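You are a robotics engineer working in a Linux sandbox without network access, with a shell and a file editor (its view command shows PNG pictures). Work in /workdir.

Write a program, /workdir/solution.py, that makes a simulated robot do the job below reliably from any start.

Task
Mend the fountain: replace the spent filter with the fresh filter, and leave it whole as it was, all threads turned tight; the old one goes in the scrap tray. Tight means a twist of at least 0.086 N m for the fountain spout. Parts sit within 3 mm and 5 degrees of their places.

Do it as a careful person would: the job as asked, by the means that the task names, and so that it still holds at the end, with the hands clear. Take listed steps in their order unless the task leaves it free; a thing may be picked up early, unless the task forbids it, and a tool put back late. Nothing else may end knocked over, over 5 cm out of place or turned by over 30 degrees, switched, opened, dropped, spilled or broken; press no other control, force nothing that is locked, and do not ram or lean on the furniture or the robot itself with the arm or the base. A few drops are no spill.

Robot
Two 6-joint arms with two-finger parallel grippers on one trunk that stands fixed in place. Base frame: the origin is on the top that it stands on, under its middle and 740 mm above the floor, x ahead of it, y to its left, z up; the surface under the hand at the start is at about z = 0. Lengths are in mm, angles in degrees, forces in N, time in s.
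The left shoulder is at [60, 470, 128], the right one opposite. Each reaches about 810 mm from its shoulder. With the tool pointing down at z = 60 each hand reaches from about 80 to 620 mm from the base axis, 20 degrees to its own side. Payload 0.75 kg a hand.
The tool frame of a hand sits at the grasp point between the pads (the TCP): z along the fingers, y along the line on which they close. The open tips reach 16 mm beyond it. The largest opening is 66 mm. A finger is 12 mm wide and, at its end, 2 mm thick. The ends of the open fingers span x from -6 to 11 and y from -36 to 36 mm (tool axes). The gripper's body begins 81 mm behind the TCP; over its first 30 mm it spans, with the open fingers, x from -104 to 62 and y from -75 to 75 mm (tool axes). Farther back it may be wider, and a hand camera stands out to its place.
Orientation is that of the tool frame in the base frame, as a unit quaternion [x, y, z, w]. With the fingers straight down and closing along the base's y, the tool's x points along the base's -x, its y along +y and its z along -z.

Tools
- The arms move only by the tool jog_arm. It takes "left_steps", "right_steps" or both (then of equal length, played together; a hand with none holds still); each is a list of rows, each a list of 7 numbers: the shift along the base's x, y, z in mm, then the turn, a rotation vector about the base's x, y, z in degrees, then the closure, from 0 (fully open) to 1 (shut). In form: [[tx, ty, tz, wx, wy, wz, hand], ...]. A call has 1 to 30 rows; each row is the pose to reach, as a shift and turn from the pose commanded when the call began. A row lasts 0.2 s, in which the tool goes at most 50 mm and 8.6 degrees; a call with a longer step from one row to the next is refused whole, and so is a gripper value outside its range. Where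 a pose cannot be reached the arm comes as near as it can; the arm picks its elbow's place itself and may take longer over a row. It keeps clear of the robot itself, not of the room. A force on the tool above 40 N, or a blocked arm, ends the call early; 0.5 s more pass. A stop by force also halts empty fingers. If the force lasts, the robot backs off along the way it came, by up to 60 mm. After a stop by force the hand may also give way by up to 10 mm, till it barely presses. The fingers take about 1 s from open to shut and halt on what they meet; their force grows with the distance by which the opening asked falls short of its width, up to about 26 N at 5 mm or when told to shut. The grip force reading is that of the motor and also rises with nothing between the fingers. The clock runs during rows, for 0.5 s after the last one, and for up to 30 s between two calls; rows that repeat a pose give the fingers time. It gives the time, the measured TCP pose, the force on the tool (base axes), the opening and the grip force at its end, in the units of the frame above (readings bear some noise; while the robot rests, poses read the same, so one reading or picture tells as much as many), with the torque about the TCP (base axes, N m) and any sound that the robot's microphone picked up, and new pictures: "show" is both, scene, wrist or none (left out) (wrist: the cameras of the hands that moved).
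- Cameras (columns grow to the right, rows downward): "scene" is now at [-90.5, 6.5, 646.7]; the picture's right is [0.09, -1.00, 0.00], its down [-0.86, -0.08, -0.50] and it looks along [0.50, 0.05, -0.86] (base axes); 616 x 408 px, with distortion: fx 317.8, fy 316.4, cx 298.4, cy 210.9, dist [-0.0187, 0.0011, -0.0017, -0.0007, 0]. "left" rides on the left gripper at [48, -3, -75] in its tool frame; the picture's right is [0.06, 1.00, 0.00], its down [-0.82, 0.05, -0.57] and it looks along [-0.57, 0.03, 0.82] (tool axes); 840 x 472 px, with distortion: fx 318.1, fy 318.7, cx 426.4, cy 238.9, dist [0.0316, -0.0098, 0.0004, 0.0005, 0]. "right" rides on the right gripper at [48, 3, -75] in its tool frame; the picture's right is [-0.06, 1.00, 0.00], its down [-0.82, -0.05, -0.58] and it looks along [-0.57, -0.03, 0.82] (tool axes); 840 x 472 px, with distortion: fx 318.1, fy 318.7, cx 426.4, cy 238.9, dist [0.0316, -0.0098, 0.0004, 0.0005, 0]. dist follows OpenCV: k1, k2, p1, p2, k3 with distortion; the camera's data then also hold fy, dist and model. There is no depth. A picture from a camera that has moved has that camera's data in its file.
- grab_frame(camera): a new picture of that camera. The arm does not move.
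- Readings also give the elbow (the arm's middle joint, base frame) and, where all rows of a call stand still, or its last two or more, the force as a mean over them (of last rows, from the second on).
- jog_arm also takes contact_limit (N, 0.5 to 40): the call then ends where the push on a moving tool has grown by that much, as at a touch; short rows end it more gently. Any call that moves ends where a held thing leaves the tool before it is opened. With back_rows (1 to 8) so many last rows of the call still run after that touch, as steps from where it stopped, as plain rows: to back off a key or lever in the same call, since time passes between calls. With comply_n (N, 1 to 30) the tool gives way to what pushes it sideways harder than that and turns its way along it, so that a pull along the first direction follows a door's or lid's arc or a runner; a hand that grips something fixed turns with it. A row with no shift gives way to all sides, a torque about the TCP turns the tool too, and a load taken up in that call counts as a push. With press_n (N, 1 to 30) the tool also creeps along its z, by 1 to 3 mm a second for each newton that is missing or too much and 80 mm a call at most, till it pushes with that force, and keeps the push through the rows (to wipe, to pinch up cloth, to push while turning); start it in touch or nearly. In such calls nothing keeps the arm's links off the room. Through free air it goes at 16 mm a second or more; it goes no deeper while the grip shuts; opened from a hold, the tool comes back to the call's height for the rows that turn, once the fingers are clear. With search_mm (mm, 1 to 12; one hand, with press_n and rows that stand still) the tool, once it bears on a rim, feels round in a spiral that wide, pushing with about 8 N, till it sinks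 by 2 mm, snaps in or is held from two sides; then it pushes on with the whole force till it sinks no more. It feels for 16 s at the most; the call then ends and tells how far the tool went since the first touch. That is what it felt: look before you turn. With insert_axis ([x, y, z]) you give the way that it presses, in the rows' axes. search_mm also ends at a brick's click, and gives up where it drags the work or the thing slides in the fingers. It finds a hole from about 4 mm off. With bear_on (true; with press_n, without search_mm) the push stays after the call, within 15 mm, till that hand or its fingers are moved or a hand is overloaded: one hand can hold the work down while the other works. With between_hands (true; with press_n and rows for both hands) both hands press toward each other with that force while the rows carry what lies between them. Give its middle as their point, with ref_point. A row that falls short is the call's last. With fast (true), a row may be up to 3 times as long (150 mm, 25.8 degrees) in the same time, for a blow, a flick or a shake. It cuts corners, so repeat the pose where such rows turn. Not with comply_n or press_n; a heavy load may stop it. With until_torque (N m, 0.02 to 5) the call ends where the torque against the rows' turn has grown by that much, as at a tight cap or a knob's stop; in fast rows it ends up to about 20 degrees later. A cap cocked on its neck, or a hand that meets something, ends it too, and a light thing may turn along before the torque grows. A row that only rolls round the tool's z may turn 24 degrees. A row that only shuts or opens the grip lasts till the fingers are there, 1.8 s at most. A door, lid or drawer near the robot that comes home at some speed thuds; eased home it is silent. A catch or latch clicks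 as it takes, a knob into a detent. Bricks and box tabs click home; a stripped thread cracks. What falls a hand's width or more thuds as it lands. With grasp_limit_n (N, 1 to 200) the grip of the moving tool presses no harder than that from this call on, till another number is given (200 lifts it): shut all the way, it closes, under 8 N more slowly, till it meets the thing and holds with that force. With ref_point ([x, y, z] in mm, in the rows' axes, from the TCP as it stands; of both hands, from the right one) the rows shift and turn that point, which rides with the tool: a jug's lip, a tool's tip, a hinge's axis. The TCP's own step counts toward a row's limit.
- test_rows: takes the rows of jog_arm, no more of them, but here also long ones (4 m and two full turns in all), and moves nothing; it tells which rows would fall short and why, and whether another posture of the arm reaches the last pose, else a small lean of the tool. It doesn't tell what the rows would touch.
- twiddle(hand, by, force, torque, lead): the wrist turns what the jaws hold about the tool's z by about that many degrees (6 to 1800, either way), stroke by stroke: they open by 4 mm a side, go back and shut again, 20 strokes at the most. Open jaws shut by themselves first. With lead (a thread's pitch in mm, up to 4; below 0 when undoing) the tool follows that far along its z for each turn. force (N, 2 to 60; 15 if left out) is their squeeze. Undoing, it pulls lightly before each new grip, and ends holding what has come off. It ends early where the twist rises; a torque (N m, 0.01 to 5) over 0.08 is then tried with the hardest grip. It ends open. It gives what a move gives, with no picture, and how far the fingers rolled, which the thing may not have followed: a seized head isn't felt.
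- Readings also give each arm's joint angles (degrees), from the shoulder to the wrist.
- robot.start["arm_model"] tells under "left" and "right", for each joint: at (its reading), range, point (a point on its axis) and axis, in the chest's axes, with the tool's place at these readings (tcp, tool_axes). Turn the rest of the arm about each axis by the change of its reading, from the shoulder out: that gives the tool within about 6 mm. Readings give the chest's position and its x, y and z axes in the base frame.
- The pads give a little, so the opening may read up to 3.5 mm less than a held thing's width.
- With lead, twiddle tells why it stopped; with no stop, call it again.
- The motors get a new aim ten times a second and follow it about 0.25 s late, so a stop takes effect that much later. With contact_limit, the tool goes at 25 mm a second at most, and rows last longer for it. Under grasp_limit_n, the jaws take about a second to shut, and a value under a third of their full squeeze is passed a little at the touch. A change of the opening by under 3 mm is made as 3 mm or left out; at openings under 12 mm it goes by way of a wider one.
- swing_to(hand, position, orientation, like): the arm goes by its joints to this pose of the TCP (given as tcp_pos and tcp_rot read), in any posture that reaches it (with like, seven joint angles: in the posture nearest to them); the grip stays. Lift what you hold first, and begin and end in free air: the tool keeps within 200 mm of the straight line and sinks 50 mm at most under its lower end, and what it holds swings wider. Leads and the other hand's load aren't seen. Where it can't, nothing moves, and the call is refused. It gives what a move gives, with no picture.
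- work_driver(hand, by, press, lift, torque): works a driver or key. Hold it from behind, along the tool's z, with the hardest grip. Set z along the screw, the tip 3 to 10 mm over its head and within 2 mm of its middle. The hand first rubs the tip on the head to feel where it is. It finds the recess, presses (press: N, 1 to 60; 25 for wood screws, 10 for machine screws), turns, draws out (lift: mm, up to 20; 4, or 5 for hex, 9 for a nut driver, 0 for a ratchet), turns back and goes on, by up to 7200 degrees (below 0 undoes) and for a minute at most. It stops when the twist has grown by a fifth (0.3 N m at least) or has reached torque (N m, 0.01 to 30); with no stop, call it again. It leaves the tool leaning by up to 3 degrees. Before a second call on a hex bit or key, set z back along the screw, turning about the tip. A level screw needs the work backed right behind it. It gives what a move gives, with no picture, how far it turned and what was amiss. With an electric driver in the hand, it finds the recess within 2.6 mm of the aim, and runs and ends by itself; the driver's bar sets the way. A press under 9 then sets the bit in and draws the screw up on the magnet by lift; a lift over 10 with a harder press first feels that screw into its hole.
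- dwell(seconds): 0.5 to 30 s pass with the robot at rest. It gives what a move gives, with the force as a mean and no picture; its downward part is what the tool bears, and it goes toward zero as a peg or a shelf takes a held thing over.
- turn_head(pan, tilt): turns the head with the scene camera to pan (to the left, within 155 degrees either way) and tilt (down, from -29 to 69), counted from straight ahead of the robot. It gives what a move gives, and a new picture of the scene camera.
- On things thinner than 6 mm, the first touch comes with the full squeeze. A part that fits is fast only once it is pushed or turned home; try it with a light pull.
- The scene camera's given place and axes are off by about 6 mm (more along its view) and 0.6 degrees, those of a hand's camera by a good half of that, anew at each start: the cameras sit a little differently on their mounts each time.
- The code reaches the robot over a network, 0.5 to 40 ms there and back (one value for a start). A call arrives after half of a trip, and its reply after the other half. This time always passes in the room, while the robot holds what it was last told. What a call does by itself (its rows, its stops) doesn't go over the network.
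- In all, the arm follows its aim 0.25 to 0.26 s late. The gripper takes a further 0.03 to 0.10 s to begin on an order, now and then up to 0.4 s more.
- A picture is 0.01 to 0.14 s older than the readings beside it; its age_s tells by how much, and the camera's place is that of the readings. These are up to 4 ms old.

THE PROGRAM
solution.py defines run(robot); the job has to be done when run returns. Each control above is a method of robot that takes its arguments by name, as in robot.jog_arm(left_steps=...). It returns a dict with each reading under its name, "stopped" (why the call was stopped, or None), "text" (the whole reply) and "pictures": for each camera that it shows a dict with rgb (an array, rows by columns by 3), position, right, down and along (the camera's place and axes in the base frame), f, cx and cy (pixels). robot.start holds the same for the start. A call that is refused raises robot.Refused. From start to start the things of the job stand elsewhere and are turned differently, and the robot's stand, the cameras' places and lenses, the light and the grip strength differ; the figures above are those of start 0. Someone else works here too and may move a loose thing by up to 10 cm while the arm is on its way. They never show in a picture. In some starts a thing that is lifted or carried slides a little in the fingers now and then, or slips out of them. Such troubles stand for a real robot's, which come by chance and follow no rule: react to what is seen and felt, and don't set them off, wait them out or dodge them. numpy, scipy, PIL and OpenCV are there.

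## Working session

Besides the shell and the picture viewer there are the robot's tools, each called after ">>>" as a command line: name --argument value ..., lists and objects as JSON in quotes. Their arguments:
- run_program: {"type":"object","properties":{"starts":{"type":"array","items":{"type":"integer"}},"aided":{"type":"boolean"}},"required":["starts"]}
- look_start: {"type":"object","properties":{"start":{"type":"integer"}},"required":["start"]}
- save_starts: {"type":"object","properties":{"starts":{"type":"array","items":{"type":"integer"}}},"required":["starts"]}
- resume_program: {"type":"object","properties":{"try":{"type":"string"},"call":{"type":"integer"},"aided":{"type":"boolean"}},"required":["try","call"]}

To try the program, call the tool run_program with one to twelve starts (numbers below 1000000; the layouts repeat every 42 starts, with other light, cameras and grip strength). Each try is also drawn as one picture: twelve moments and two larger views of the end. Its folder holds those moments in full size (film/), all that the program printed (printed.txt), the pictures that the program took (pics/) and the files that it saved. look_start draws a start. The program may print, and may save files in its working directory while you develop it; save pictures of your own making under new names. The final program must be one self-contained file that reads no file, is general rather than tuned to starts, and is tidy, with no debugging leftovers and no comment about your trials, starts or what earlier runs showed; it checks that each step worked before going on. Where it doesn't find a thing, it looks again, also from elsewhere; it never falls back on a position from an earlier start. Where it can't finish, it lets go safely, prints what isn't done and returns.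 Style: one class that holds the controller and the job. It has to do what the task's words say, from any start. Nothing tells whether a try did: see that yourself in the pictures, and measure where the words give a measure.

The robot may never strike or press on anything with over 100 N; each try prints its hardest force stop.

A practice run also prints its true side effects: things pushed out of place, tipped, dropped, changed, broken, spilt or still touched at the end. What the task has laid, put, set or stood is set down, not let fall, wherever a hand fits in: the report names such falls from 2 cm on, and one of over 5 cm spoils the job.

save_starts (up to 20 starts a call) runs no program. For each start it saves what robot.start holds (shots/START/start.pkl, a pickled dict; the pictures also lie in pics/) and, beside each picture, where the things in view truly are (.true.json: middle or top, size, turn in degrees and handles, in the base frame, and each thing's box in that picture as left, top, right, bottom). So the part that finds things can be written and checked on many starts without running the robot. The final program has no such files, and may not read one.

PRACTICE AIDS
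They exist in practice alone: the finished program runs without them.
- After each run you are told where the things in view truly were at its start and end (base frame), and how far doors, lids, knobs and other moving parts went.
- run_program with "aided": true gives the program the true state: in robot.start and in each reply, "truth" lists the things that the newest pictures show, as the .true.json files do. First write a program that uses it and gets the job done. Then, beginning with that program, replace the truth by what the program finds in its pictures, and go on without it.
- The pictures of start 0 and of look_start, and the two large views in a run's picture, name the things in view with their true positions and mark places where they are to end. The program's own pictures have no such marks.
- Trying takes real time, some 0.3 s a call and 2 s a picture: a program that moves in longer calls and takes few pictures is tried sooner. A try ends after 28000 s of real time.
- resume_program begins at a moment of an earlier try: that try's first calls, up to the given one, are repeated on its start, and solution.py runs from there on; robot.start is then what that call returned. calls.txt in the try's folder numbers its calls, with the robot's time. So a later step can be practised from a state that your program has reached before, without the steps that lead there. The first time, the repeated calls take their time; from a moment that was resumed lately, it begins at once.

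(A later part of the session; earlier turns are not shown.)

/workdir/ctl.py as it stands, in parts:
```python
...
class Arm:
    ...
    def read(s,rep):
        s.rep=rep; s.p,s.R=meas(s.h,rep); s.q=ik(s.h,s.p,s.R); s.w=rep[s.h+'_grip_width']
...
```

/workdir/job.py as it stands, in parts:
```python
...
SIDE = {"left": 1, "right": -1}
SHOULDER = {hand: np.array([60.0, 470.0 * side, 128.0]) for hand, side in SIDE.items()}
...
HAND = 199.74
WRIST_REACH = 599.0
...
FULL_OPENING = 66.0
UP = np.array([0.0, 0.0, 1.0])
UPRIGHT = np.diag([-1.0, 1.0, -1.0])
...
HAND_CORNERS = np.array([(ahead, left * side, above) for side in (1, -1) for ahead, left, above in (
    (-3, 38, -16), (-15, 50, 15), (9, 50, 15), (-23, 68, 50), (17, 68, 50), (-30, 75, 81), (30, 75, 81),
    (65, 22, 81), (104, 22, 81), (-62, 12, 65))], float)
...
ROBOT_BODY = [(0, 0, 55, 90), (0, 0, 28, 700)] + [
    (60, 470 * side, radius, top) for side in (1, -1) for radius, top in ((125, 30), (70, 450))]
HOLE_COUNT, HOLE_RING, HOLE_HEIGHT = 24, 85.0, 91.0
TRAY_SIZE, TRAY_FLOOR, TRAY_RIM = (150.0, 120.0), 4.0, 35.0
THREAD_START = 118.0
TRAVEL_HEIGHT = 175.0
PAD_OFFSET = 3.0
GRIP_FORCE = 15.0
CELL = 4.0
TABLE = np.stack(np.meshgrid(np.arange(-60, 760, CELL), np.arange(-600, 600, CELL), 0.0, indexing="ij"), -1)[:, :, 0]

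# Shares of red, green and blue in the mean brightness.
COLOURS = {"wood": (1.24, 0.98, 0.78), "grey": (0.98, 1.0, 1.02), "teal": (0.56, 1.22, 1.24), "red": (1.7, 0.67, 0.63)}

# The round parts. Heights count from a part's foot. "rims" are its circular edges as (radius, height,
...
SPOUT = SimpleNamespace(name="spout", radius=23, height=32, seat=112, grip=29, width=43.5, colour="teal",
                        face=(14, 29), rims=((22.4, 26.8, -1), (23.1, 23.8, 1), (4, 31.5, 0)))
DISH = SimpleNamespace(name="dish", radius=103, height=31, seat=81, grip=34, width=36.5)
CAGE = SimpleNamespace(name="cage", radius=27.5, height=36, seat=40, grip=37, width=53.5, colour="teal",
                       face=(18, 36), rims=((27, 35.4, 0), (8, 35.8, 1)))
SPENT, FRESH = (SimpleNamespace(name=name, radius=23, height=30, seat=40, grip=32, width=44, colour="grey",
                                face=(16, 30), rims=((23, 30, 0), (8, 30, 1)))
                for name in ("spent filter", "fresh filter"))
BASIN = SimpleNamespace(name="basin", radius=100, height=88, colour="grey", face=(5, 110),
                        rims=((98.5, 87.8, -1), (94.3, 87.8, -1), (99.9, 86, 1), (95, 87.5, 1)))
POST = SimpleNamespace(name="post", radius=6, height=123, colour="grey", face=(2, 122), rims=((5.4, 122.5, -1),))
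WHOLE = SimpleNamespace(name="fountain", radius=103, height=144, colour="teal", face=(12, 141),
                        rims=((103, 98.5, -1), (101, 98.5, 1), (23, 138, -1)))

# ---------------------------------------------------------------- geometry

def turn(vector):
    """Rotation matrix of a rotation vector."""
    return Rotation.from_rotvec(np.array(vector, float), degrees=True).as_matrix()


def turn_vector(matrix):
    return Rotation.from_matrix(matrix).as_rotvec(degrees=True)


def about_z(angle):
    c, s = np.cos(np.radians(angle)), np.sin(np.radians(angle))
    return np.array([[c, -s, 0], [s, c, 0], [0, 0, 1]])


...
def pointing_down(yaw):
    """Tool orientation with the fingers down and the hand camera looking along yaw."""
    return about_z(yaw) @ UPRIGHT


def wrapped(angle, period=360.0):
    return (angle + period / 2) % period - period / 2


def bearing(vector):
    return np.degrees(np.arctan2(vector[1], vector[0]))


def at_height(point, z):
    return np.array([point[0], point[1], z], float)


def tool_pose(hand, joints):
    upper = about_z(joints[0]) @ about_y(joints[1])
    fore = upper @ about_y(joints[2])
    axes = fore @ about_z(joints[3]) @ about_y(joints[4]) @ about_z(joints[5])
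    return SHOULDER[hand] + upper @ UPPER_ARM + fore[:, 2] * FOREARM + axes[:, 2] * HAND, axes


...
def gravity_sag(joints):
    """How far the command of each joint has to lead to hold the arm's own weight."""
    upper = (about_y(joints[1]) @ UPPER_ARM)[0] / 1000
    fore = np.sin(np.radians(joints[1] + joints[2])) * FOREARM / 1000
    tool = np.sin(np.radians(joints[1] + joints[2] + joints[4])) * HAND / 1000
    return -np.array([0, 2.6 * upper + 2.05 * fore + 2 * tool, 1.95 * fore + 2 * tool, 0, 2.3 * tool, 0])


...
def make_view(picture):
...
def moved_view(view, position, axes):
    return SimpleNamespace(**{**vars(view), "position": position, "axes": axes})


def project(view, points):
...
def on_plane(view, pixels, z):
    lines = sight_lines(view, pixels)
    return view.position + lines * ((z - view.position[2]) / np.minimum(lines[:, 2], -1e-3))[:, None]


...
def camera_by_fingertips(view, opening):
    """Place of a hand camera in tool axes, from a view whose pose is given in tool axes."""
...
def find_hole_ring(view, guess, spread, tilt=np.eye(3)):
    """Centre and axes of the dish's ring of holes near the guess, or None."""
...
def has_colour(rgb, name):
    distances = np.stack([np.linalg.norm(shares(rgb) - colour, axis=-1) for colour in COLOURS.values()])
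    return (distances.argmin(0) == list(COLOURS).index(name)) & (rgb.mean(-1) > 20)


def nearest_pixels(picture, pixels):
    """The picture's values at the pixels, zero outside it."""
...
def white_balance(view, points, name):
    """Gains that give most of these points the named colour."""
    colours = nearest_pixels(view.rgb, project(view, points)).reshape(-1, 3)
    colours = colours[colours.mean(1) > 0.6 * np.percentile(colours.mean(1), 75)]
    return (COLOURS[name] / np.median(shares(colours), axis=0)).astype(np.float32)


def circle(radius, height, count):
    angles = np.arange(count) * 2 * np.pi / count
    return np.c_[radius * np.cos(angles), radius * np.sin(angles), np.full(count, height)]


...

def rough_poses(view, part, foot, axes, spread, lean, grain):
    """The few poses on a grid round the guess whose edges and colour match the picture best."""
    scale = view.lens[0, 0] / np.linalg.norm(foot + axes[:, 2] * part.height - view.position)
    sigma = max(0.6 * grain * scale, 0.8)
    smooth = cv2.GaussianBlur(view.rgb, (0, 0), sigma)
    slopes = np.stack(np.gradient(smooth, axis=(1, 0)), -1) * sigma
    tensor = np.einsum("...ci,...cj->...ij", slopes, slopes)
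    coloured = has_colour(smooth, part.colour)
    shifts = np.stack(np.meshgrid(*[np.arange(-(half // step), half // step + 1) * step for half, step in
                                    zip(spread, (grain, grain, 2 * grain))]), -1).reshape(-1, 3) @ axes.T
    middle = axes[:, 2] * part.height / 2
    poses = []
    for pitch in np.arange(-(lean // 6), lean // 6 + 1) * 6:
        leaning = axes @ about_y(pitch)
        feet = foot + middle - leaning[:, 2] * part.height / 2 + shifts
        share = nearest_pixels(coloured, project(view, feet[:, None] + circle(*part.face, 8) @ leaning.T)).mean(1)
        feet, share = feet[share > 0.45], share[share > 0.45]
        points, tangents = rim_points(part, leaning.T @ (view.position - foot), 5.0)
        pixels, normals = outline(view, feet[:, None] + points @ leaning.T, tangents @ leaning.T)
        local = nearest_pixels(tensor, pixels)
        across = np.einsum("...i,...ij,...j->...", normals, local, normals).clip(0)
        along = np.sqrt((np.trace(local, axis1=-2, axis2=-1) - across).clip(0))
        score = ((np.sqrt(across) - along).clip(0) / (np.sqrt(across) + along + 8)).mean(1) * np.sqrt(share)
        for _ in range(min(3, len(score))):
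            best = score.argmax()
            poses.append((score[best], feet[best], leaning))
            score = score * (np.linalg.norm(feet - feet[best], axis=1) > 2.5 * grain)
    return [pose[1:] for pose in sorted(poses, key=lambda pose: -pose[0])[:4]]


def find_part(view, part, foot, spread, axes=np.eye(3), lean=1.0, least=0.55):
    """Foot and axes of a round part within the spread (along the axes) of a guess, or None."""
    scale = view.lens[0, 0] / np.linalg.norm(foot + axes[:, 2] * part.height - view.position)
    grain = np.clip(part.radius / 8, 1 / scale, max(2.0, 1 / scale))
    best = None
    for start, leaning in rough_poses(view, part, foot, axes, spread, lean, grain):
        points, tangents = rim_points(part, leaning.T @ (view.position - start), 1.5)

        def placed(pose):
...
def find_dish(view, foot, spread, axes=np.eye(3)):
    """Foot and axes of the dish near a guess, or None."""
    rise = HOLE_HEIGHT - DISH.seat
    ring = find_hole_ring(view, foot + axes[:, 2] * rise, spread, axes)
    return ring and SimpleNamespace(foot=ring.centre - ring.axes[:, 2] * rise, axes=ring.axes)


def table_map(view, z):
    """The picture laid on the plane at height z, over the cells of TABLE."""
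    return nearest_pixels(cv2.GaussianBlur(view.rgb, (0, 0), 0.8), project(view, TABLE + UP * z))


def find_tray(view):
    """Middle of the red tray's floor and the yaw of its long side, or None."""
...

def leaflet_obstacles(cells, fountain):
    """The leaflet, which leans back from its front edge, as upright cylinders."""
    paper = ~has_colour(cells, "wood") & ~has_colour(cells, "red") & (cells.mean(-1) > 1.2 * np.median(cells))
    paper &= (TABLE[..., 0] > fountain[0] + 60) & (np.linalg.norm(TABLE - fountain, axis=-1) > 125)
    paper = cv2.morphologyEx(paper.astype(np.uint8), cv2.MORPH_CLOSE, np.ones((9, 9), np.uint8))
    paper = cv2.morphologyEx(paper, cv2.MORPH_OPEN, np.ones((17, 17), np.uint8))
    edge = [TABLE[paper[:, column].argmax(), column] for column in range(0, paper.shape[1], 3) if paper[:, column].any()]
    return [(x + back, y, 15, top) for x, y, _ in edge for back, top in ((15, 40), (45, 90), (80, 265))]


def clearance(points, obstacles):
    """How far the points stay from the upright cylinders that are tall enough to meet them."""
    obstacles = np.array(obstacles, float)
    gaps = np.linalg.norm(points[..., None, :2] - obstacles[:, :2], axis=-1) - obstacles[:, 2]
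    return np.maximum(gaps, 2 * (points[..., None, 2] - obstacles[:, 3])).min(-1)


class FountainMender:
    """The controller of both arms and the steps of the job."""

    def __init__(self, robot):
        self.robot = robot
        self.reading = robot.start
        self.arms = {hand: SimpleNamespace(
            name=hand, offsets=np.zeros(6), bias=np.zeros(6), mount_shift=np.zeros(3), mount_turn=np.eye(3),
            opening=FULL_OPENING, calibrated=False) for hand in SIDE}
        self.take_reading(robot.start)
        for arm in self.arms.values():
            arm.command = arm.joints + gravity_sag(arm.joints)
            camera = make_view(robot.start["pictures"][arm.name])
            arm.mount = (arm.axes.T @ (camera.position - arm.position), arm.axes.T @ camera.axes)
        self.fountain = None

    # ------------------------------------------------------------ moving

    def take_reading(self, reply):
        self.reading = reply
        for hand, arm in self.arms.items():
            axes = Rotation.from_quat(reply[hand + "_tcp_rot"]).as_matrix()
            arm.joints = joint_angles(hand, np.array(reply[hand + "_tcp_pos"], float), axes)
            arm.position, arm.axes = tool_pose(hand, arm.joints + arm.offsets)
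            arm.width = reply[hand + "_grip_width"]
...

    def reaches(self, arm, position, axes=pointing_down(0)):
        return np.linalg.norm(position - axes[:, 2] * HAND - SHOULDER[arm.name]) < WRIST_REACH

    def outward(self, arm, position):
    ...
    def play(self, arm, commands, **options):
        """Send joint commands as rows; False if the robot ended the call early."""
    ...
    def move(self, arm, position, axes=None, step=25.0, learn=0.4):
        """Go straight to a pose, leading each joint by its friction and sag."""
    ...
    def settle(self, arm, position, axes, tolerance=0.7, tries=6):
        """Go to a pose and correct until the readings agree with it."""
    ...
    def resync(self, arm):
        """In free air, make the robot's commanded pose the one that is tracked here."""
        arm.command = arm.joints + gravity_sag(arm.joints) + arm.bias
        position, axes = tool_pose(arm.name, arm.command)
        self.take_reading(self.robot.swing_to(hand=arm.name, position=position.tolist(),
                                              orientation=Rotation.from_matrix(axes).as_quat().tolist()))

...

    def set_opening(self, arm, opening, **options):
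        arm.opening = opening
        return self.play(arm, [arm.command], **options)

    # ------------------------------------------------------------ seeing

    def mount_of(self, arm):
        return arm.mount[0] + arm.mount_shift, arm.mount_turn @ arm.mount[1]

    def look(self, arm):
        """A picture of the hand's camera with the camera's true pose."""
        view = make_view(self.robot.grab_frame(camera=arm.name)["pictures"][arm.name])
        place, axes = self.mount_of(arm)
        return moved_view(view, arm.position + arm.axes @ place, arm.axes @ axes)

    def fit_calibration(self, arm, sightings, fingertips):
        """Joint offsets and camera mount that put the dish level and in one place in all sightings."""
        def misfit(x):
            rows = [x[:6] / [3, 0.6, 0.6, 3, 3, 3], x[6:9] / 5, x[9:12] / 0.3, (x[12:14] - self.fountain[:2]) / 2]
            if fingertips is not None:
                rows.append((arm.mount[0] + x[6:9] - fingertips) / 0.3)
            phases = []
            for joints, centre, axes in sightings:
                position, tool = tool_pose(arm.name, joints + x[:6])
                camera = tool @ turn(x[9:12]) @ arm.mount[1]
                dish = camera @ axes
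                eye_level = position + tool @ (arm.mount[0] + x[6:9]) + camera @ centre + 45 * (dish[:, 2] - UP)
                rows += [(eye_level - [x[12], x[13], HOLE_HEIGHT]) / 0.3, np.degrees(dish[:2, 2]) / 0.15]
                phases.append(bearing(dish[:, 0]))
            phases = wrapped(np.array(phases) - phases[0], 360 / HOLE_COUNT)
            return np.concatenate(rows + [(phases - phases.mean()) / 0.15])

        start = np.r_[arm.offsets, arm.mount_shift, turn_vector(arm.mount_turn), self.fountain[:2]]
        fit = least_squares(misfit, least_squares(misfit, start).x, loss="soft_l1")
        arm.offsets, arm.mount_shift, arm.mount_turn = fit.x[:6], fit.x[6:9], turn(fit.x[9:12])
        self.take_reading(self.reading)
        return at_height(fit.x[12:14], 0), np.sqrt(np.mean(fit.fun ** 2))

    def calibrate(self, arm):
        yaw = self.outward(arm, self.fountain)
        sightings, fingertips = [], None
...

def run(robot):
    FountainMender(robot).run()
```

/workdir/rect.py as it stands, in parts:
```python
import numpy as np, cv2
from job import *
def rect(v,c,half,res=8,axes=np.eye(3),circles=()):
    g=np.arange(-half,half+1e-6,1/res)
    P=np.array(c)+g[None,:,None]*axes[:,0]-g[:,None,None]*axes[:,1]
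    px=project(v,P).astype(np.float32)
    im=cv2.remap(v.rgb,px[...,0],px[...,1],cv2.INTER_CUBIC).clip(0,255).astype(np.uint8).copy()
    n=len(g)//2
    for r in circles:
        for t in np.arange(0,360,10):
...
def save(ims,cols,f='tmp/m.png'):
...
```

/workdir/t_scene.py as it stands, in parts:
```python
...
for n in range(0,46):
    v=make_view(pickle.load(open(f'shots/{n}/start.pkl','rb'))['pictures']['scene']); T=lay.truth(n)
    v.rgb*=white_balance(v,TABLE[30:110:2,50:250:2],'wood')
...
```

View /workdir/tmp/m.png

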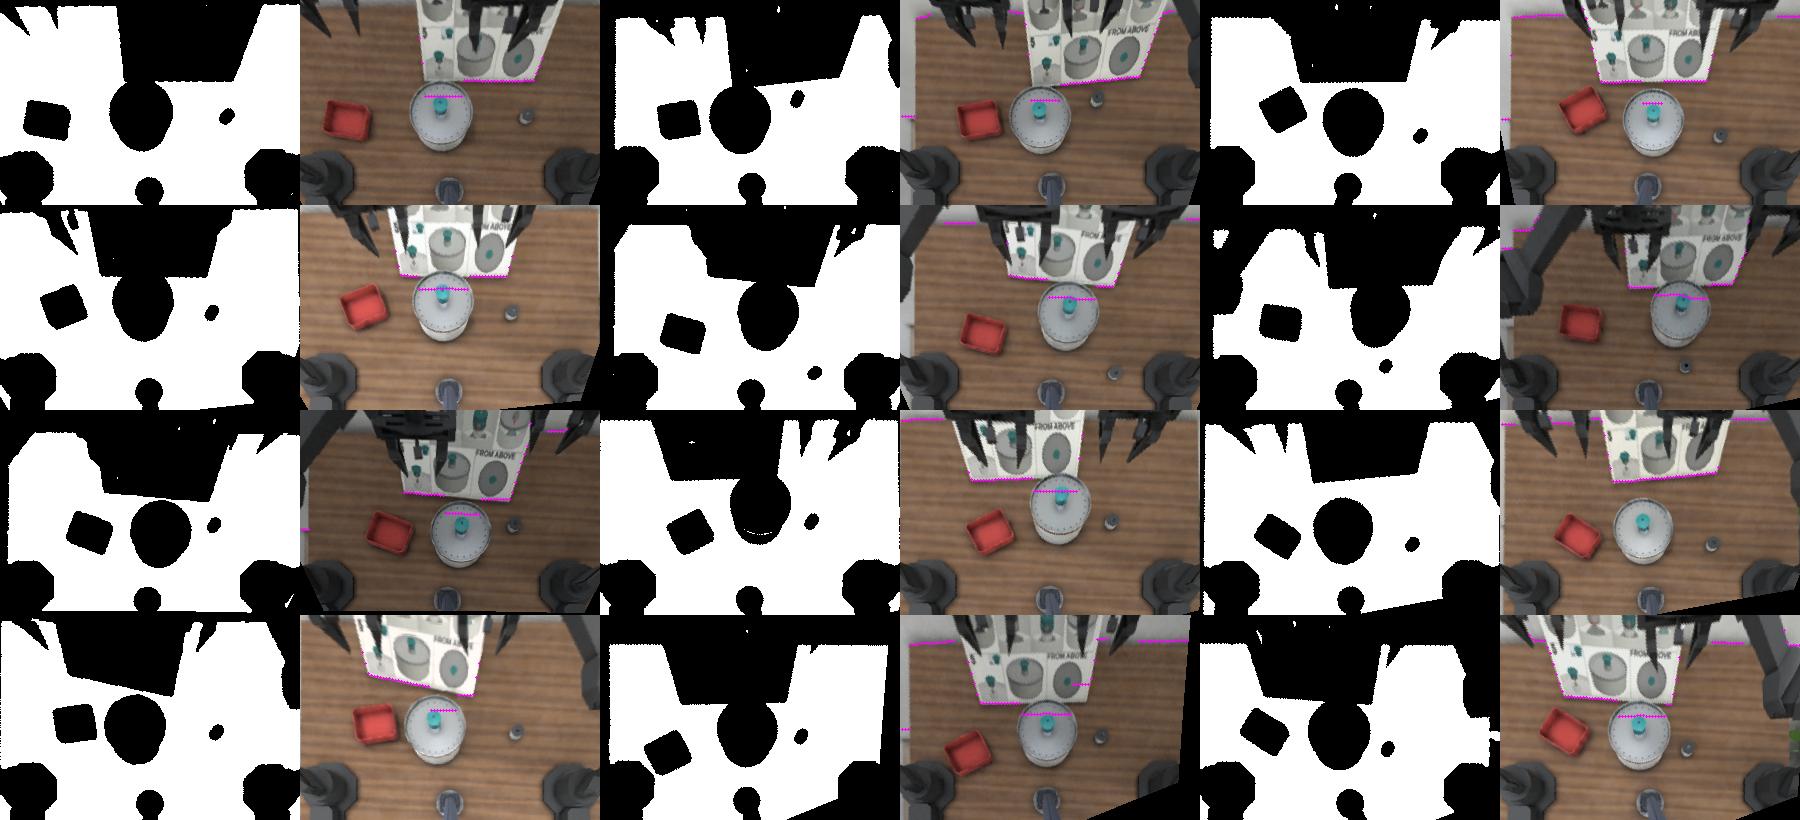

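```bash
cd /workdir && python - <<'EOF'
s=open('job.py').read()
old=s[s.index('def leaflet_obstacles('):s.index('def clearance(')]
new='''def leaflet_obstacles(view, fountain):
    """The leaflet, which leans back from its front edge, as upright cylinders."""
    cells = table_map(view, 0)
    dish = on_plane(view, project(view, fountain + UP * HOLE_HEIGHT), 0)[0]
    paper = ~has_colour(cells, "wood") & ~has_colour(cells, "red") & (cells.mean(-1) > np.median(cells))
    paper &= (TABLE[..., 0] > fountain[0] + 60) & (np.linalg.norm(TABLE - dish, axis=-1) > 135)
    paper = cv2.morphologyEx(paper.astype(np.uint8), cv2.MORPH_CLOSE, np.ones((9, 9), np.uint8))
    paper = cv2.morphologyEx(paper, cv2.MORPH_OPEN, np.ones((17, 17), np.uint8))
    edge = [TABLE[column.argmax(), k] for k, column in enumerate(paper.T) if k % 3 == 0 and column.any()]
    return [(x + back, y, 15, top) for x, y, _ in edge for back, top in ((15, 40), (45, 90), (80, 265))]


'''
s=s.replace(old,new)
s=s.replace("def rough_poses(view, part, foot, axes, spread, lean, grain):","def rough_poses(view, part, foot, axes, spread, lean, grain, on_wood):")
s=s.replace('''        feet, share = feet[share > 0.45], share[share > 0.45]
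''','''        if on_wood:
            round_it = project(view, feet[:, None] + circle(part.radius + 25, 0, 12))
            share *= nearest_pixels(has_colour(smooth, "wood"), round_it).mean(1) > 0.4
        feet, share = feet[share > 0.45], share[share > 0.45]
''')
s=s.replace("lean=1.0, least=0.55):","lean=1.0, least=0.55, on_wood=False):").replace("rough_poses(view, part, foot, axes, spread, lean, grain):\n        points","rough_poses(view, part, foot, axes, spread, lean, grain, on_wood):\n        points")

old=s[s.index('    def __init__(self, robot):'):s.index('    # ------------------------------------------------------------ moving')]
new='''    def __init__(self, robot):
        self.robot = robot
        self.reading = robot.start
        self.arms = {hand: SimpleNamespace(
            name=hand, offsets=np.zeros(6), bias=np.zeros(6), mount_shift=np.zeros(3), mount_turn=np.eye(3),
            balance=np.ones(3, np.float32), opening=FULL_OPENING, held=None) for hand in SIDE}
        self.take_reading(robot.start)
        for arm in self.arms.values():
            arm.command = arm.joints + gravity_sag(arm.joints)
            camera = make_view(robot.start["pictures"][arm.name])
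            arm.mount = (arm.axes.T @ (camera.position - arm.position), arm.axes.T @ camera.axes)
        self.fountain = self.tray = self.main = self.free = None
        self.scene_shift, self.post_offset = np.zeros(3), np.zeros(3)
        self.leaflet, self.places, self.spots = [], {}, {}

'''
s=s.replace(old,new)
s=s.replace('''    def reaches(self, arm, position, axes=pointing_down(0)):
        return np.linalg.norm(position - axes[:, 2] * HAND - SHOULDER[arm.name]) < WRIST_REACH
''','''    def distance(self, arm, position):
        return np.linalg.norm((position - SHOULDER[arm.name])[..., :2], axis=-1)

    def reach(self, arm, height):
        """How far from its shoulder the arm can hold the tool upright at this height."""
        return np.sqrt(WRIST_REACH ** 2 - (height + HAND - SHOULDER[arm.name][2]) ** 2)

    def within_reach(self, arm, position):
        excess = max(self.distance(arm, position) - self.reach(arm, position[2]), 0)
        return position - about_z(self.outward(arm, position))[:, 0] * excess
''')
old=s[s.index('    def set_opening('):s.index('def run(robot)')]
new='''    def set_opening(self, arm, opening, **options):
        arm.opening = opening
        return self.play(arm, [arm.command], **options)

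    def go(self, arm, position, axes=None, exactly=None, **options):
        """Move, or settle to within the given distance; a stop on the way is a trouble."""
        axes = arm.axes if axes is None else axes
        done = self.settle(arm, position, axes, exactly) if exactly else self.move(arm, position, axes, **options)
        self.check_grip(arm)
        if not done:
            raise RuntimeError(f"the {arm.name} arm was stopped: {self.reading['stopped']}")

    def rise(self, arm):
        """Go straight up until the hand and its load clear everything."""
        for _ in range(3):
            if arm.position[2] < TRAVEL_HEIGHT - 4:
                if arm.position[2] < 70:
                    self.go(arm, self.within_reach(arm, at_height(arm.position, 90)), step=12, learn=0)
                self.go(arm, self.within_reach(arm, at_height(arm.position, TRAVEL_HEIGHT + 2)), step=12)

    def travel(self, arm, place, yaw, height=TRAVEL_HEIGHT):
        for other in self.arms.values():
            if other is not arm:
                self.rest(other)
        self.rise(arm)
        self.go(arm, self.within_reach(arm, at_height(place, height)), pointing_down(yaw))

    def rest(self, arm):
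        """Wait out of the way of the other arm and of the scene camera."""
        position = at_height(SHOULDER[arm.name], 260) + [260, 0, 0]
        if np.linalg.norm(arm.position - position) > 40:
            self.rise(arm)
            self.go(arm, position, pointing_down(0), step=40)

    # ------------------------------------------------------------ room

    def obstacles(self, ignored=None):
        x, y = self.fountain[:2]
        cylinders = ROBOT_BODY + self.leaflet + [(x, y, DISH.radius, 99), (x, y, SPOUT.radius, 144)]
        for end in (-20, 20):
            cylinders.append((*(self.tray.foot + about_z(self.tray.yaw)[:, 0] * end)[:2], 75, TRAY_RIM))
        for part in PARTS:
            if part is not ignored and not self.on_post(part):
                cylinders.append((*self.places[part.name][:2], part.radius, part.height))
        return cylinders

    def on_post(self, part):
        place = self.places.get(part.name)
        return place is None or np.linalg.norm((place - self.fountain)[:2]) < 12

    def roomy_yaw(self, arm, part, foot):
        """The yaw that leaves the hand most room round a part on the table, and that room."""
        turns = np.arange(-120, 121, 15)
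        yaws = self.outward(arm, foot) + turns
        corners = np.array([HAND_CORNERS @ about_z(yaw).T for yaw in yaws]) + foot + UP * part.grip
        room = clearance(corners, self.obstacles(part)).min(1)
        best = np.argmax(np.minimum(room, 25) - abs(turns) / 20)
        return yaws[best], room[best]

    def free_spot(self, part, arms, key=None):
        """A place on bare wood within reach of these arms, kept for this part from now on."""
        key = key or part.name
        taken = self.obstacles(part) + [(*spot[:2], radius, 36) for name, (spot, radius) in self.spots.items()
                                        if name != key]
        cells, free = TABLE[::2, ::2].reshape(-1, 3), self.free[::2, ::2].ravel()
        good = np.ones(len(cells), bool) if len(arms) > 1 else free > part.radius + 5
        for arm in arms:
            good &= (self.distance(arm, cells) > 230) & (self.distance(arm, cells) < (565 if len(arms) > 1 else 520))
        cells, free = cells[good], free[good]
        room = clearance(cells, taken) - part.radius
        if len(arms) == 1:
            room = np.minimum(room, free - part.radius + 10)
        score = np.minimum(room, 30 if part is DISH else 60) - 0.05 * np.linalg.norm(cells - self.fountain, axis=1)
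        for k in np.argsort(-score)[:400]:
            way = self.fountain + np.linspace(0.2, 1, 9)[:, None] * (cells[k] - self.fountain) + UP * 130
            if (room[k] > 8 and clearance(way, ROBOT_BODY + self.leaflet).min() > part.radius + 10
                    and all(self.roomy_yaw(arm, part, cells[k])[1] > 15 for arm in arms)):
                self.spots[key] = (cells[k], part.radius)
                return cells[k]
        raise RuntimeError(f"there is no room for the {part.name}")

    # ------------------------------------------------------------ seeing

    def mount_of(self, arm):
        return arm.mount[0] + arm.mount_shift, arm.mount_turn @ arm.mount[1]

    def look(self, arm):
        """A picture of the hand's camera, once the arm is still, with the camera's true pose."""
        self.play(arm, [arm.command])
        view = make_view(self.robot.grab_frame(camera=arm.name)["pictures"][arm.name])
        view.rgb *= arm.balance
        place, axes = self.mount_of(arm)
        return moved_view(view, arm.position + arm.axes @ place, arm.axes @ axes)

    def look_from_head(self, pan=0, tilt=58):
        for arm in self.arms.values():
            self.rest(arm)
        view = make_view(self.robot.turn_head(pan=pan, tilt=tilt)["pictures"]["scene"])
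        view.rgb *= white_balance(view, TABLE[30:110:2, 50:250:2], "wood")
        return moved_view(view, view.position + self.scene_shift, view.axes)

    def see(self, view, part, foot, spread, **options):
        """A part that stands upright near this foot, or None."""
        if part is DISH:
            return find_dish(view, foot, spread)
        return find_part(view, part, foot, (spread, spread, 2), **options)

    def survey(self):
        for arm in self.arms.values():
            self.resync(arm)
        fountain = fresh = None
        for pan, tilt in HEAD_VIEWS:
            view = self.look_from_head(pan, tilt)
            if self.free is None:
                overview = view
                wood = cv2.medianBlur(has_colour(table_map(view, 0), "wood").astype(np.uint8), 5)
                self.free = cv2.distanceTransform(np.pad(wood, 1), cv2.DIST_L2, 5)[1:-1, 1:-1] * CELL
            fountain = fountain or find_part(view, WHOLE, TABLE_MIDDLE, (230, 350, 2), least=0.5)
            fresh = fresh or find_part(view, FRESH, TABLE_MIDDLE, (300, 520, 1), on_wood=True)
            self.tray = self.tray or find_tray(view)
            if fountain and fresh and self.tray:
                break
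        else:
            raise RuntimeError("the fountain, the fresh filter and the tray are not all in sight")
        self.fountain = at_height(fountain.foot, 0)
        self.places[FRESH.name] = at_height(fresh.foot, 0)
        self.leaflet = leaflet_obstacles(overview, self.fountain)
        self.main = min(self.arms.values(), key=lambda arm: self.distance(arm, self.fountain))

    def fit_calibration(self, arm, sightings, fingertips):
        """Joint offsets and camera mount that put the dish level and in one place in all sightings."""
        trust = 8.0 if arm is self.main else 0.5

        def misfit(x):
            rows = [x[:6] / [2, 0.6, 0.6, 3, 3, 3], x[6:9] / 5, x[9:12] / 0.3, (x[12:14] - self.fountain[:2]) / trust]
            if fingertips is not None:
                rows.append((arm.mount[0] + x[6:9] - fingertips) / 0.3)
            phases = []
            for joints, centre, axes in sightings:
                position, tool = tool_pose(arm.name, joints + x[:6])
                camera = tool @ turn(x[9:12]) @ arm.mount[1]
                dish = camera @ axes
                eye_level = position + tool @ (arm.mount[0] + x[6:9]) + camera @ centre + 45 * (dish[:, 2] - UP)
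                rows += [(eye_level - [x[12], x[13], HOLE_HEIGHT]) / 0.3, np.degrees(dish[:2, 2]) / 0.15]
                phases.append(bearing(dish[:, 0]))
            phases = wrapped(np.array(phases) - phases[0], 360 / HOLE_COUNT)
            return np.concatenate(rows + [(phases - phases.mean()) / 0.15])

        start = np.r_[arm.offsets, arm.mount_shift, turn_vector(arm.mount_turn), self.fountain[:2]]
        fit = least_squares(misfit, least_squares(misfit, start).x, loss="soft_l1")
        arm.offsets, arm.mount_shift, arm.mount_turn = fit.x[:6], fit.x[6:9], turn(fit.x[9:12])
        self.take_reading(self.reading)
        return at_height(fit.x[12:14], 0), np.sqrt(np.mean(fit.fun ** 2))

    def calibrate(self, arm):
        """Look at the dish from several poses; gives the fountain's place."""
        yaw = self.outward(arm, self.fountain)
        sightings, fingertips, centre = [], None, self.fountain
        self.set_opening(arm, 46.0)
        for back, height, roll in CALIBRATION_VIEWS:
            position = self.within_reach(arm, at_height(centre, height) - about_z(yaw)[:, 0] * back)
            roll = np.clip(roll, *np.array([-1, 1]) * max(100 - 0.6 * np.linalg.norm((position - centre)[:2]), 30))
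            self.travel(arm, position, yaw - roll, height)
            view = self.look(arm)
            ring = find_hole_ring(view, at_height(centre, HOLE_HEIGHT), 60)
            if ring is None or ring.count < 8:
                continue
            if not sightings:
                arm.balance = white_balance(view, ring.centre + circle(70, 0, 90), "grey")
            sightings.append((arm.joints, view.axes.T @ (ring.centre - view.position), view.axes.T @ ring.axes))
            if back == 0 and fingertips is None:
                fingertips = camera_by_fingertips(moved_view(view, *self.mount_of(arm)), arm.width)
            centre, error = self.fit_calibration(arm, sightings, fingertips)
        self.set_opening(arm, FULL_OPENING)
        DEBUG(arm.name, len(sightings), centre, error, arm.offsets, arm.mount_shift, fingertips)
        if len(sightings) < 4:
            raise RuntimeError(f"the {arm.name} hand's camera does not see the dish")
        return centre

    def calibrate_arms(self):
        centre = self.calibrate(self.main)
        self.scene_shift, self.fountain = centre - self.fountain, centre
        self.places[FRESH.name] = self.places[FRESH.name] + self.scene_shift
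        self.tray.foot = self.tray.foot + self.scene_shift
        for arm in self.arms.values():
            if arm is not self.main:
                self.calibrate(arm)

    def sight_fountain(self, view, spread=15):
        """Renew the place of the post from the dish while that is on, else from the basin's rim."""
        if self.on_post(DISH):
            dish = find_dish(view, self.fountain + UP * DISH.seat, spread)
            foot = dish and dish.foot + self.post_offset
        else:
            basin = find_part(view, BASIN, self.fountain, (spread, spread, 1.5), least=0.45)
            foot = basin and basin.foot
        if foot is not None:
            self.fountain = at_height(foot, 0)
        return foot is not None

    def visit_fountain(self, arm):
        """Come above the post and make sure where it is."""
        for aside in SEARCH_ROUND:
            yaw = self.outward(arm, self.fountain)
            self.travel(arm, self.fountain + about_z(yaw) @ aside, yaw)
            view = self.look(arm)
            if self.sight_fountain(view) or self.sight_fountain(view, 110):
                return view
        raise RuntimeError("the fountain is not in sight")

    def find_on_table(self, arm, part):
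        """Come above a loose part and renew its place; it is looked for all round if it was moved."""
        for k, aside in enumerate(SEARCH_ROUND):
            if k == 1 and part is not DISH:
                seen = find_part(self.look_from_head(), part, self.places[part.name], (200, 200, 1), on_wood=True)
                if seen:
                    self.places[part.name] = at_height(seen.foot, 0)
                    aside = SEARCH_ROUND[0]
            place = self.places[part.name]
            yaw = self.roomy_yaw(arm, part, place)[0]
            self.travel(arm, place + about_z(yaw) @ aside, yaw)
            view = self.look(arm)
            seen = self.see(view, part, place, 35) or self.see(view, part, place, 130)
            if seen:
                self.places[part.name] = seen.foot
                return
        raise RuntimeError(f"the {part.name} is not in sight")

    def see_held(self, arm, view=None):
        """Renew how the held part sits in the fingers."""
        part, view = arm.held.part, view or self.look(arm)
        foot, axes = arm.position + arm.axes @ arm.held.foot, arm.axes @ arm.held.axes
        if part is DISH:
            seen = find_dish(view, foot, 10, axes)
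        else:
            seen = (find_part(view, part, foot, (4, 2, 4), axes, lean=6)
                    or find_part(view, part, foot, (12, 4, 12), axes, lean=24))
        if seen is None:
            raise RuntimeError(f"the {part.name} does not sit well in the fingers")
        up = arm.axes.T @ seen.axes[:, 2]
        arm.held.foot = arm.axes.T @ (seen.foot - arm.position)
        arm.held.axes = turn(np.degrees(np.cross(-UP, up))) @ UPRIGHT
        return view

    # ------------------------------------------------------------ handling

    def grip(self, arm, part):
        self.set_opening(arm, 0, grasp_limit_n=GRIP_FORCE)
        arm.held = SimpleNamespace(part=part, foot=np.array([PAD_OFFSET, 0, part.grip]), axes=UPRIGHT)
        self.check_grip(arm)

    def check_grip(self, arm):
        if arm.held and abs(arm.width - arm.held.part.width) > 6:
            part, arm.held = arm.held.part, None
            self.places[part.name] = at_height(arm.position, 0)
            raise RuntimeError(f"the {part.name} is not in the fingers")

    def release(self, arm, opening=FULL_OPENING):
        """Stop pressing, then open."""
        arm.held = None
        self.play(arm, [arm.joints + gravity_sag(arm.joints)])
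        self.set_opening(arm, opening)

    def pose_for(self, arm, foot, yaw):
        """The pose of the tool that stands the held part upright on this foot."""
        axes = about_z(yaw) @ arm.held.axes.T
        return foot - axes @ arm.held.foot, axes

    def held_foot(self, arm):
        return arm.position + arm.axes @ arm.held.foot

    def close_in(self, arm, part, foot, yaw, lead=PAD_OFFSET):
        """Bring the open fingers down round a part, correcting by sight; gives its foot."""
        axes = pointing_down(yaw)
        offset = about_z(yaw)[:, 0] * lead + UP * part.grip
        for above, tolerance in ((28, 1.5), (0, 1.0)):
            for _ in range(4):
                target = foot + offset + UP * above
                if arm.position[2] > target[2] + 40:
                    self.go(arm, self.within_reach(arm, target + UP * 35), axes)
                self.go(arm, target, axes, exactly=tolerance)
                seen = self.see(self.look(arm), part, foot, 20 if above else 8)
                if seen is None:
                    raise RuntimeError(f"the {part.name} is no longer where it was")
                miss, foot = np.linalg.norm((seen.foot - foot)[:2]), seen.foot
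                if miss < 3 * tolerance if above else miss < 1.5:
                    break
        return foot

    def lower(self, arm, foot, yaw, slack=4.0):
        """Let the held part down until it stands; gives the height of its foot then."""
        self.go(arm, *self.pose_for(arm, foot + UP * (slack + 3), yaw), step=8, learn=0)
        for depth in np.arange(2, 3 * slack, 2.5):
            self.go(arm, *self.pose_for(arm, foot - UP * depth, yaw), step=4, learn=0)
            if self.held_foot(arm)[2] > foot[2] - depth + 2.5:
                break
        return self.held_foot(arm)[2]

    def take_from_table(self, arm, part):
        self.find_on_table(arm, part)
        foot = self.places[part.name]
        if self.distance(arm, foot) > self.reach(arm, 65):
            raise RuntimeError(f"the {part.name} is out of the {arm.name} arm's reach")
        yaw = self.roomy_yaw(arm, part, foot)[0]
        self.travel(arm, foot, yaw)
        self.places[part.name] = self.close_in(arm, part, foot, yaw)
        self.grip(arm, part)
        self.rise(arm)

    def take_from_post(self, arm, part):
        self.visit_fountain(arm)
        yaw = self.outward(arm, self.fountain)
        if part is SPOUT:
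            self.unscrew(arm)
            yaw = bearing(-arm.axes[:, 0])
        else:
            self.close_in(arm, part, self.fountain + UP * part.seat, yaw)
            self.grip(arm, part)
            self.see_held(arm)
        for height in (self.held_foot(arm)[2] + 12, POST.height + 12):
            self.go(arm, *self.pose_for(arm, at_height(self.fountain, height), yaw), step=8, learn=0)
        self.rise(arm)
        self.places[part.name] = at_height(self.fountain, 0) + [1000, 0, 0]

    def set_down(self, arm, foot, yaw, opening=FULL_OPENING):
        part = arm.held.part
        self.travel(arm, foot, yaw)
        self.see_held(arm)
        position, axes = self.pose_for(arm, foot + UP * 45, yaw)
        self.go(arm, self.within_reach(arm, position), axes)
        self.go(arm, *self.pose_for(arm, foot + UP * 15, yaw), exactly=2.0)
        height = self.lower(arm, foot, yaw)
        DEBUG("set down", part.name, height)
        self.places[part.name] = self.held_foot(arm)
        self.release(arm, opening)
        self.rise(arm)

    def park(self, arm, arms, key=None):
        foot = self.free_spot(arm.held.part, arms, key)
        self.set_down(arm, foot, self.roomy_yaw(arm, arm.held.part, foot)[0])

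    def put_in_tray(self, arm):
        for k, aside in enumerate(SEARCH_ROUND):
            yaw = self.outward(arm, self.tray.foot)
            self.travel(arm, self.tray.foot + about_z(yaw) @ aside, yaw, 210)
            tray = find_tray(self.look(arm))
            if tray:
                miss, self.tray = np.linalg.norm(tray.foot - self.tray.foot), tray
                DEBUG("tray", tray.foot, tray.yaw, miss)
                if miss < 20:
                    break
        else:
            raise RuntimeError("the tray is not in sight")
        outward = self.outward(arm, tray.foot)
        self.set_down(arm, tray.foot, outward + wrapped(tray.yaw + 90 - outward, 180), 58.0)
        self.set_opening(arm, FULL_OPENING)

    def put_on_post(self, arm):
        part = arm.held.part
        if part is DISH:
            self.travel(arm, self.fountain, self.outward(arm, self.fountain))
            self.see_held(arm)
        else:
            self.see_held(arm, self.visit_fountain(arm))
        yaw = self.outward(arm, self.fountain) + (STROKE / 2 if part is SPOUT else 0)
        entry = POST.height - (8 if part is DISH else 0)
        for _ in range(5):
            self.go(arm, *self.pose_for(arm, at_height(self.fountain, entry + 5), yaw), exactly=0.5)
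            view = self.see_held(arm)
            if part is not DISH:
                self.sight_fountain(view, 6)
            miss = self.held_foot(arm) - self.fountain
            DEBUG("over post", part.name, miss, arm.held.foot, arm.held.axes[:2, 2] * 57.3)
            if np.linalg.norm(miss[:2]) < 0.7:
                break
        seat = THREAD_START if part is SPOUT else part.seat
        if part is not SPOUT:
            self.go(arm, *self.pose_for(arm, at_height(self.fountain, entry - 10), yaw), step=4, learn=0)
            self.see_held(arm)
            DEBUG("entered", self.held_foot(arm) - self.fountain)
            if self.held_foot(arm)[2] > entry - 4:
                raise RuntimeError(f"the {part.name} does not go over the post")
        height = self.lower(arm, at_height(self.fountain, seat), yaw, 2.5)
        DEBUG("seated", part.name, height)
        self.places.pop(part.name)
        if part is SPOUT:
            self.screw_on(arm)
        self.release(arm)
        self.rise(arm)
        if part is DISH:
            self.sight_post(arm)

    def sight_post(self, arm):
        """Note how far the post stands from the middle of the dish."""
        view = self.look(arm)
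        dish = find_dish(view, self.fountain + UP * DISH.seat, 15)
        post = dish and find_part(view, POST, at_height(dish.foot, dish.foot[2] - DISH.seat), (4, 4, 0.3), lean=0.3)
        DEBUG("post", dish and dish.foot, post and (post.foot, post.match))
        if post:
            self.post_offset = at_height(post.foot - dish.foot, 0)

    # ------------------------------------------------------------ the thread

    def grip_spout(self, arm, height, yaw):
        """Take the spout with the wrist's roll axis on the post."""
        for _ in range(4):
            before = self.fountain
            self.go(arm, at_height(before, height + SPOUT.grip), pointing_down(yaw), exactly=0.7)
            view = self.look(arm)
            seen = self.see(view, SPOUT, at_height(before, height), 10)
            if not self.sight_fountain(view, 10) or seen is None:
                raise RuntimeError("the spout is no longer where it was")
            if np.linalg.norm(self.fountain - before) < 1.0:
                break
        self.grip(arm, SPOUT)
        arm.held.foot = arm.axes.T @ (seen.foot - arm.position)
        return seen.foot[2]

    def unscrew(self, arm):
        yaw = self.outward(arm, self.fountain) - STROKE / 2
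        height = SPOUT.seat
        self.go(arm, at_height(self.fountain, TRAVEL_HEIGHT), pointing_down(yaw))
        self.sight_fountain(self.look(arm))
        for stroke in range(10):
            height = self.grip_spout(arm, height, yaw) + STROKE / 180
            DEBUG("stroke", stroke, height, arm.width)
            self.roll(arm, -12, 4)
            self.roll(arm, 12 - STROKE, 15)
            if height > THREAD_START + 0.1:
                return
            self.release(arm, 60.0)
            self.roll(arm, STROKE)
        raise RuntimeError("the spout does not come off")

    def screw_on(self, arm):
        raise NotImplementedError

    # ------------------------------------------------------------ the job

    def can_work(self, arm, place, on_post):
        return self.distance(arm, place) < self.reach(arm, 168 if on_post else 100)

    def plan(self, part, goal):
        """The arm that moves the part next, and whether it gets it to its goal or only to the other arm."""
        arms = sorted(self.arms.values(), key=lambda arm: arm is not self.main)
        source = self.fountain if self.on_post(part) else self.places[part.name]
        able = [arm for arm in arms if self.can_work(arm, source, self.on_post(part))]
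        if not able:
            raise RuntimeError(f"the {part.name} is out of reach")
        for arm in able:
            if goal == "table" or self.can_work(arm, self.tray.foot if goal == "tray" else self.fountain, goal == "post"):
                return arm, True
        return able[0], False

    def bring(self, part, goal):
        """Move a part to the "table", the "tray" or the "post", starting again after any trouble."""
        for _ in range(6):
            arm, direct = self.plan(part, goal)
            try:
                (self.take_from_post if self.on_post(part) else self.take_from_table)(arm, part)
                if not direct:
                    self.park(arm, list(self.arms.values()), "handover")
                    continue
                if goal == "table":
                    self.park(arm, [arm])
                else:
                    (self.put_in_tray if goal == "tray" else self.put_on_post)(arm)
                return
            except RuntimeError as trouble:
                DEBUG("TROUBLE", trouble)
                raise
        raise RuntimeError(f"the {part.name} does not get to the {goal}")

    def reserve_room(self):
        if not (self.plan(SPENT, "tray")[1] and self.plan(FRESH, "post")[1]):
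            self.free_spot(FRESH, list(self.arms.values()), "handover")
        for part in (DISH, CAGE, SPOUT):
            self.free_spot(part, [self.main])


'''
s=s.replace(old,new)
s=s.replace('''

# ---------------------------------------------------------------- geometry''','''PARTS = (SPOUT, DISH, CAGE, SPENT, FRESH)

HEAD_VIEWS = ((0, 58), (-20, 62), (20, 62), (0, 48), (0, 69))
# Back from the fountain, height and roll of the tool.
CALIBRATION_VIEWS = ((30, 205, 0), (30, 200, 60), (30, 200, -60), (0, 190, 0), (0, 190, 100), (0, 190, -100),
                     (110, 200, -30), (110, 230, 30))
# Where the tool goes to look for a thing: ahead of its last place and to the left.
SEARCH_ROUND = np.array([(0, 0, 0), (-70, 0, 0), (-70, 80, 0), (-70, -80, 0), (60, 60, 0), (60, -60, 0)], float)
DEBUG = print


# ---------------------------------------------------------------- geometry''',1)
s=s.replace("THREAD_START = 118.0\n","THREAD_START, STROKE = 118.0, 240.0\n")
s=s.replace("\n\n# Shares of red","\nTABLE_MIDDLE = np.array([280.0, 0.0, 0.0])\n\n# Shares of red")
open('job.py','w').write(s)
EOF
sed -n 14,75p job.py
cat > t_spots.py <<'EOF'
from rect import *
import pickle,time,lay
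class R:
    def __init__(s,n): s.start=pickle.load(open(f'shots/{n}/start.pkl','rb'))
    def turn_head(s,**k): return s.start
ims=[]
for n in range(42):
    j=FountainMender(R(n)); j.resync=lambda a:0; j.rest=lambda a:0
    try:
        j.survey(); t=time.time(); j.reserve_room()
    except RuntimeError as e: print(n,e); continue
    m=table_map(j.look_from_head(),0).clip(0,255)
    for k,(p,r) in j.spots.items(): cv2.circle(m,(int((p[1]+600)/4),int((p[0]+60)/4)),int(r/4),(255,255,0) if k=='handover' else (0,255,0),1)
    p=j.places[FRESH.name]; cv2.circle(m,(int((p[1]+600)/4),int((p[0]+60)/4)),9,(255,0,255),1)
    m=m[::-1,::-1].astype(np.uint8)[20:,20:-20].copy(); cv2.putText(m,f'{n} {j.main.name[0]}',(3,15),0,0.5,(255,255,0),1); ims.append(m)
save(ims,7)
EOF
python t_spots.py
```

```text
SIDE = {"left": 1, "right": -1}
SHOULDER = {hand: np.array([60.0, 470.0 * side, 128.0]) for hand, side in SIDE.items()}
UPPER_ARM = np.array([59.55, 0.0, 300.03])
FOREARM = 300.0
HAND = 199.74
WRIST_REACH = 599.0
JOINT_FRICTION = np.array([0.30, 0.46, 0.42, 0.14, 0.12, 0.28])
FULL_OPENING = 66.0
UP = np.array([0.0, 0.0, 1.0])
UPRIGHT = np.diag([-1.0, 1.0, -1.0])

# Corners of the open hand as it points down: ahead of the TCP, to its left and above it.
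HAND_CORNERS = np.array([(ahead, left * side, above) for side in (1, -1) for ahead, left, above in (
    (-3, 38, -16), (-15, 50, 15), (9, 50, 15), (-23, 68, 50), (17, 68, 50), (-30, 75, 81), (30, 75, 81),
    (65, 22, 81), (104, 22, 81), (-62, 12, 65))], float)
# The robot's own head pole and arm bases as upright cylinders: x, y, radius, top.
ROBOT_BODY = [(0, 0, 55, 90), (0, 0, 28, 700)] + [
    (60, 470 * side, radius, top) for side in (1, -1) for radius, top in ((125, 30), (70, 450))]

HOLE_COUNT, HOLE_RING, HOLE_HEIGHT = 24, 85.0, 91.0
TRAY_SIZE, TRAY_FLOOR, TRAY_RIM = (150.0, 120.0), 4.0, 35.0
THREAD_START, STROKE = 118.0, 240.0
TRAVEL_HEIGHT = 175.0
PAD_OFFSET = 3.0
GRIP_FORCE = 15.0
CELL = 4.0
TABLE = np.stack(np.meshgrid(np.arange(-60, 760, CELL), np.arange(-600, 600, CELL), 0.0, indexing="ij"), -1)[:, :, 0]
TABLE_MIDDLE = np.array([280.0, 0.0, 0.0])

# Shares of red, green and blue in the mean brightness.
COLOURS = {"wood": (1.24, 0.98, 0.78), "grey": (0.98, 1.0, 1.02), "teal": (0.56, 1.22, 1.24), "red": (1.7, 0.67, 0.63)}

# The round parts. Heights count from a part's foot. "rims" are its circular edges as (radius, height,
# half), where half is the side that shows: 1 toward the camera, -1 away from it, 0 both. "face" is a
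# circle on which it has its colour, "seat" the height of its foot in the whole fountain, "grip" that
# of the TCP over its foot, and "width" the opening of the fingers that hold it.
SPOUT = SimpleNamespace(name="spout", radius=23, height=32, seat=112, grip=29, width=43.5, colour="teal",
                        face=(14, 29), rims=((22.4, 26.8, -1), (23.1, 23.8, 1), (4, 31.5, 0)))
DISH = SimpleNamespace(name="dish", radius=103, height=31, seat=81, grip=34, width=36.5)
CAGE = SimpleNamespace(name="cage", radius=27.5, height=36, seat=40, grip=37, width=53.5, colour="teal",
                       face=(18, 36), rims=((27, 35.4, 0), (8, 35.8, 1)))
SPENT, FRESH = (SimpleNamespace(name=name, radius=23, height=30, seat=40, grip=32, width=44, colour="grey",
                                face=(16, 30), rims=((23, 30, 0), (8, 30, 1)))
                for name in ("spent filter", "fresh filter"))
BASIN = SimpleNamespace(name="basin", radius=100, height=88, colour="grey", face=(5, 110),
                        rims=((98.5, 87.8, -1), (94.3, 87.8, -1), (99.9, 86, 1), (95, 87.5, 1)))
POST = SimpleNamespace(name="post", radius=6, height=123, colour="grey", face=(2, 122), rims=((5.4, 122.5, -1),))
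WHOLE = SimpleNamespace(name="fountain", radius=103, height=144, colour="teal", face=(12, 141),
                        rims=((103, 98.5, -1), (101, 98.5, 1), (23, 138, -1)))
PARTS = (SPOUT, DISH, CAGE, SPENT, FRESH)

HEAD_VIEWS = ((0, 58), (-20, 62), (20, 62), (0, 48), (0, 69))
# Back from the fountain, height and roll of the tool.
CALIBRATION_VIEWS = ((30, 205, 0), (30, 200, 60), (30, 200, -60), (0, 190, 0), (0, 190, 100), (0, 190, -100),
                     (110, 200, -30), (110, 230, 30))
# Where the tool goes to look for a thing: ahead of its last place and to the left.
SEARCH_ROUND = np.array([(0, 0, 0), (-70, 0, 0), (-70, 80, 0), (-70, -80, 0), (60, 60, 0), (60, -60, 0)], float)
DEBUG = print


# ---------------------------------------------------------------- geometry
21 there is no room for the dish
```

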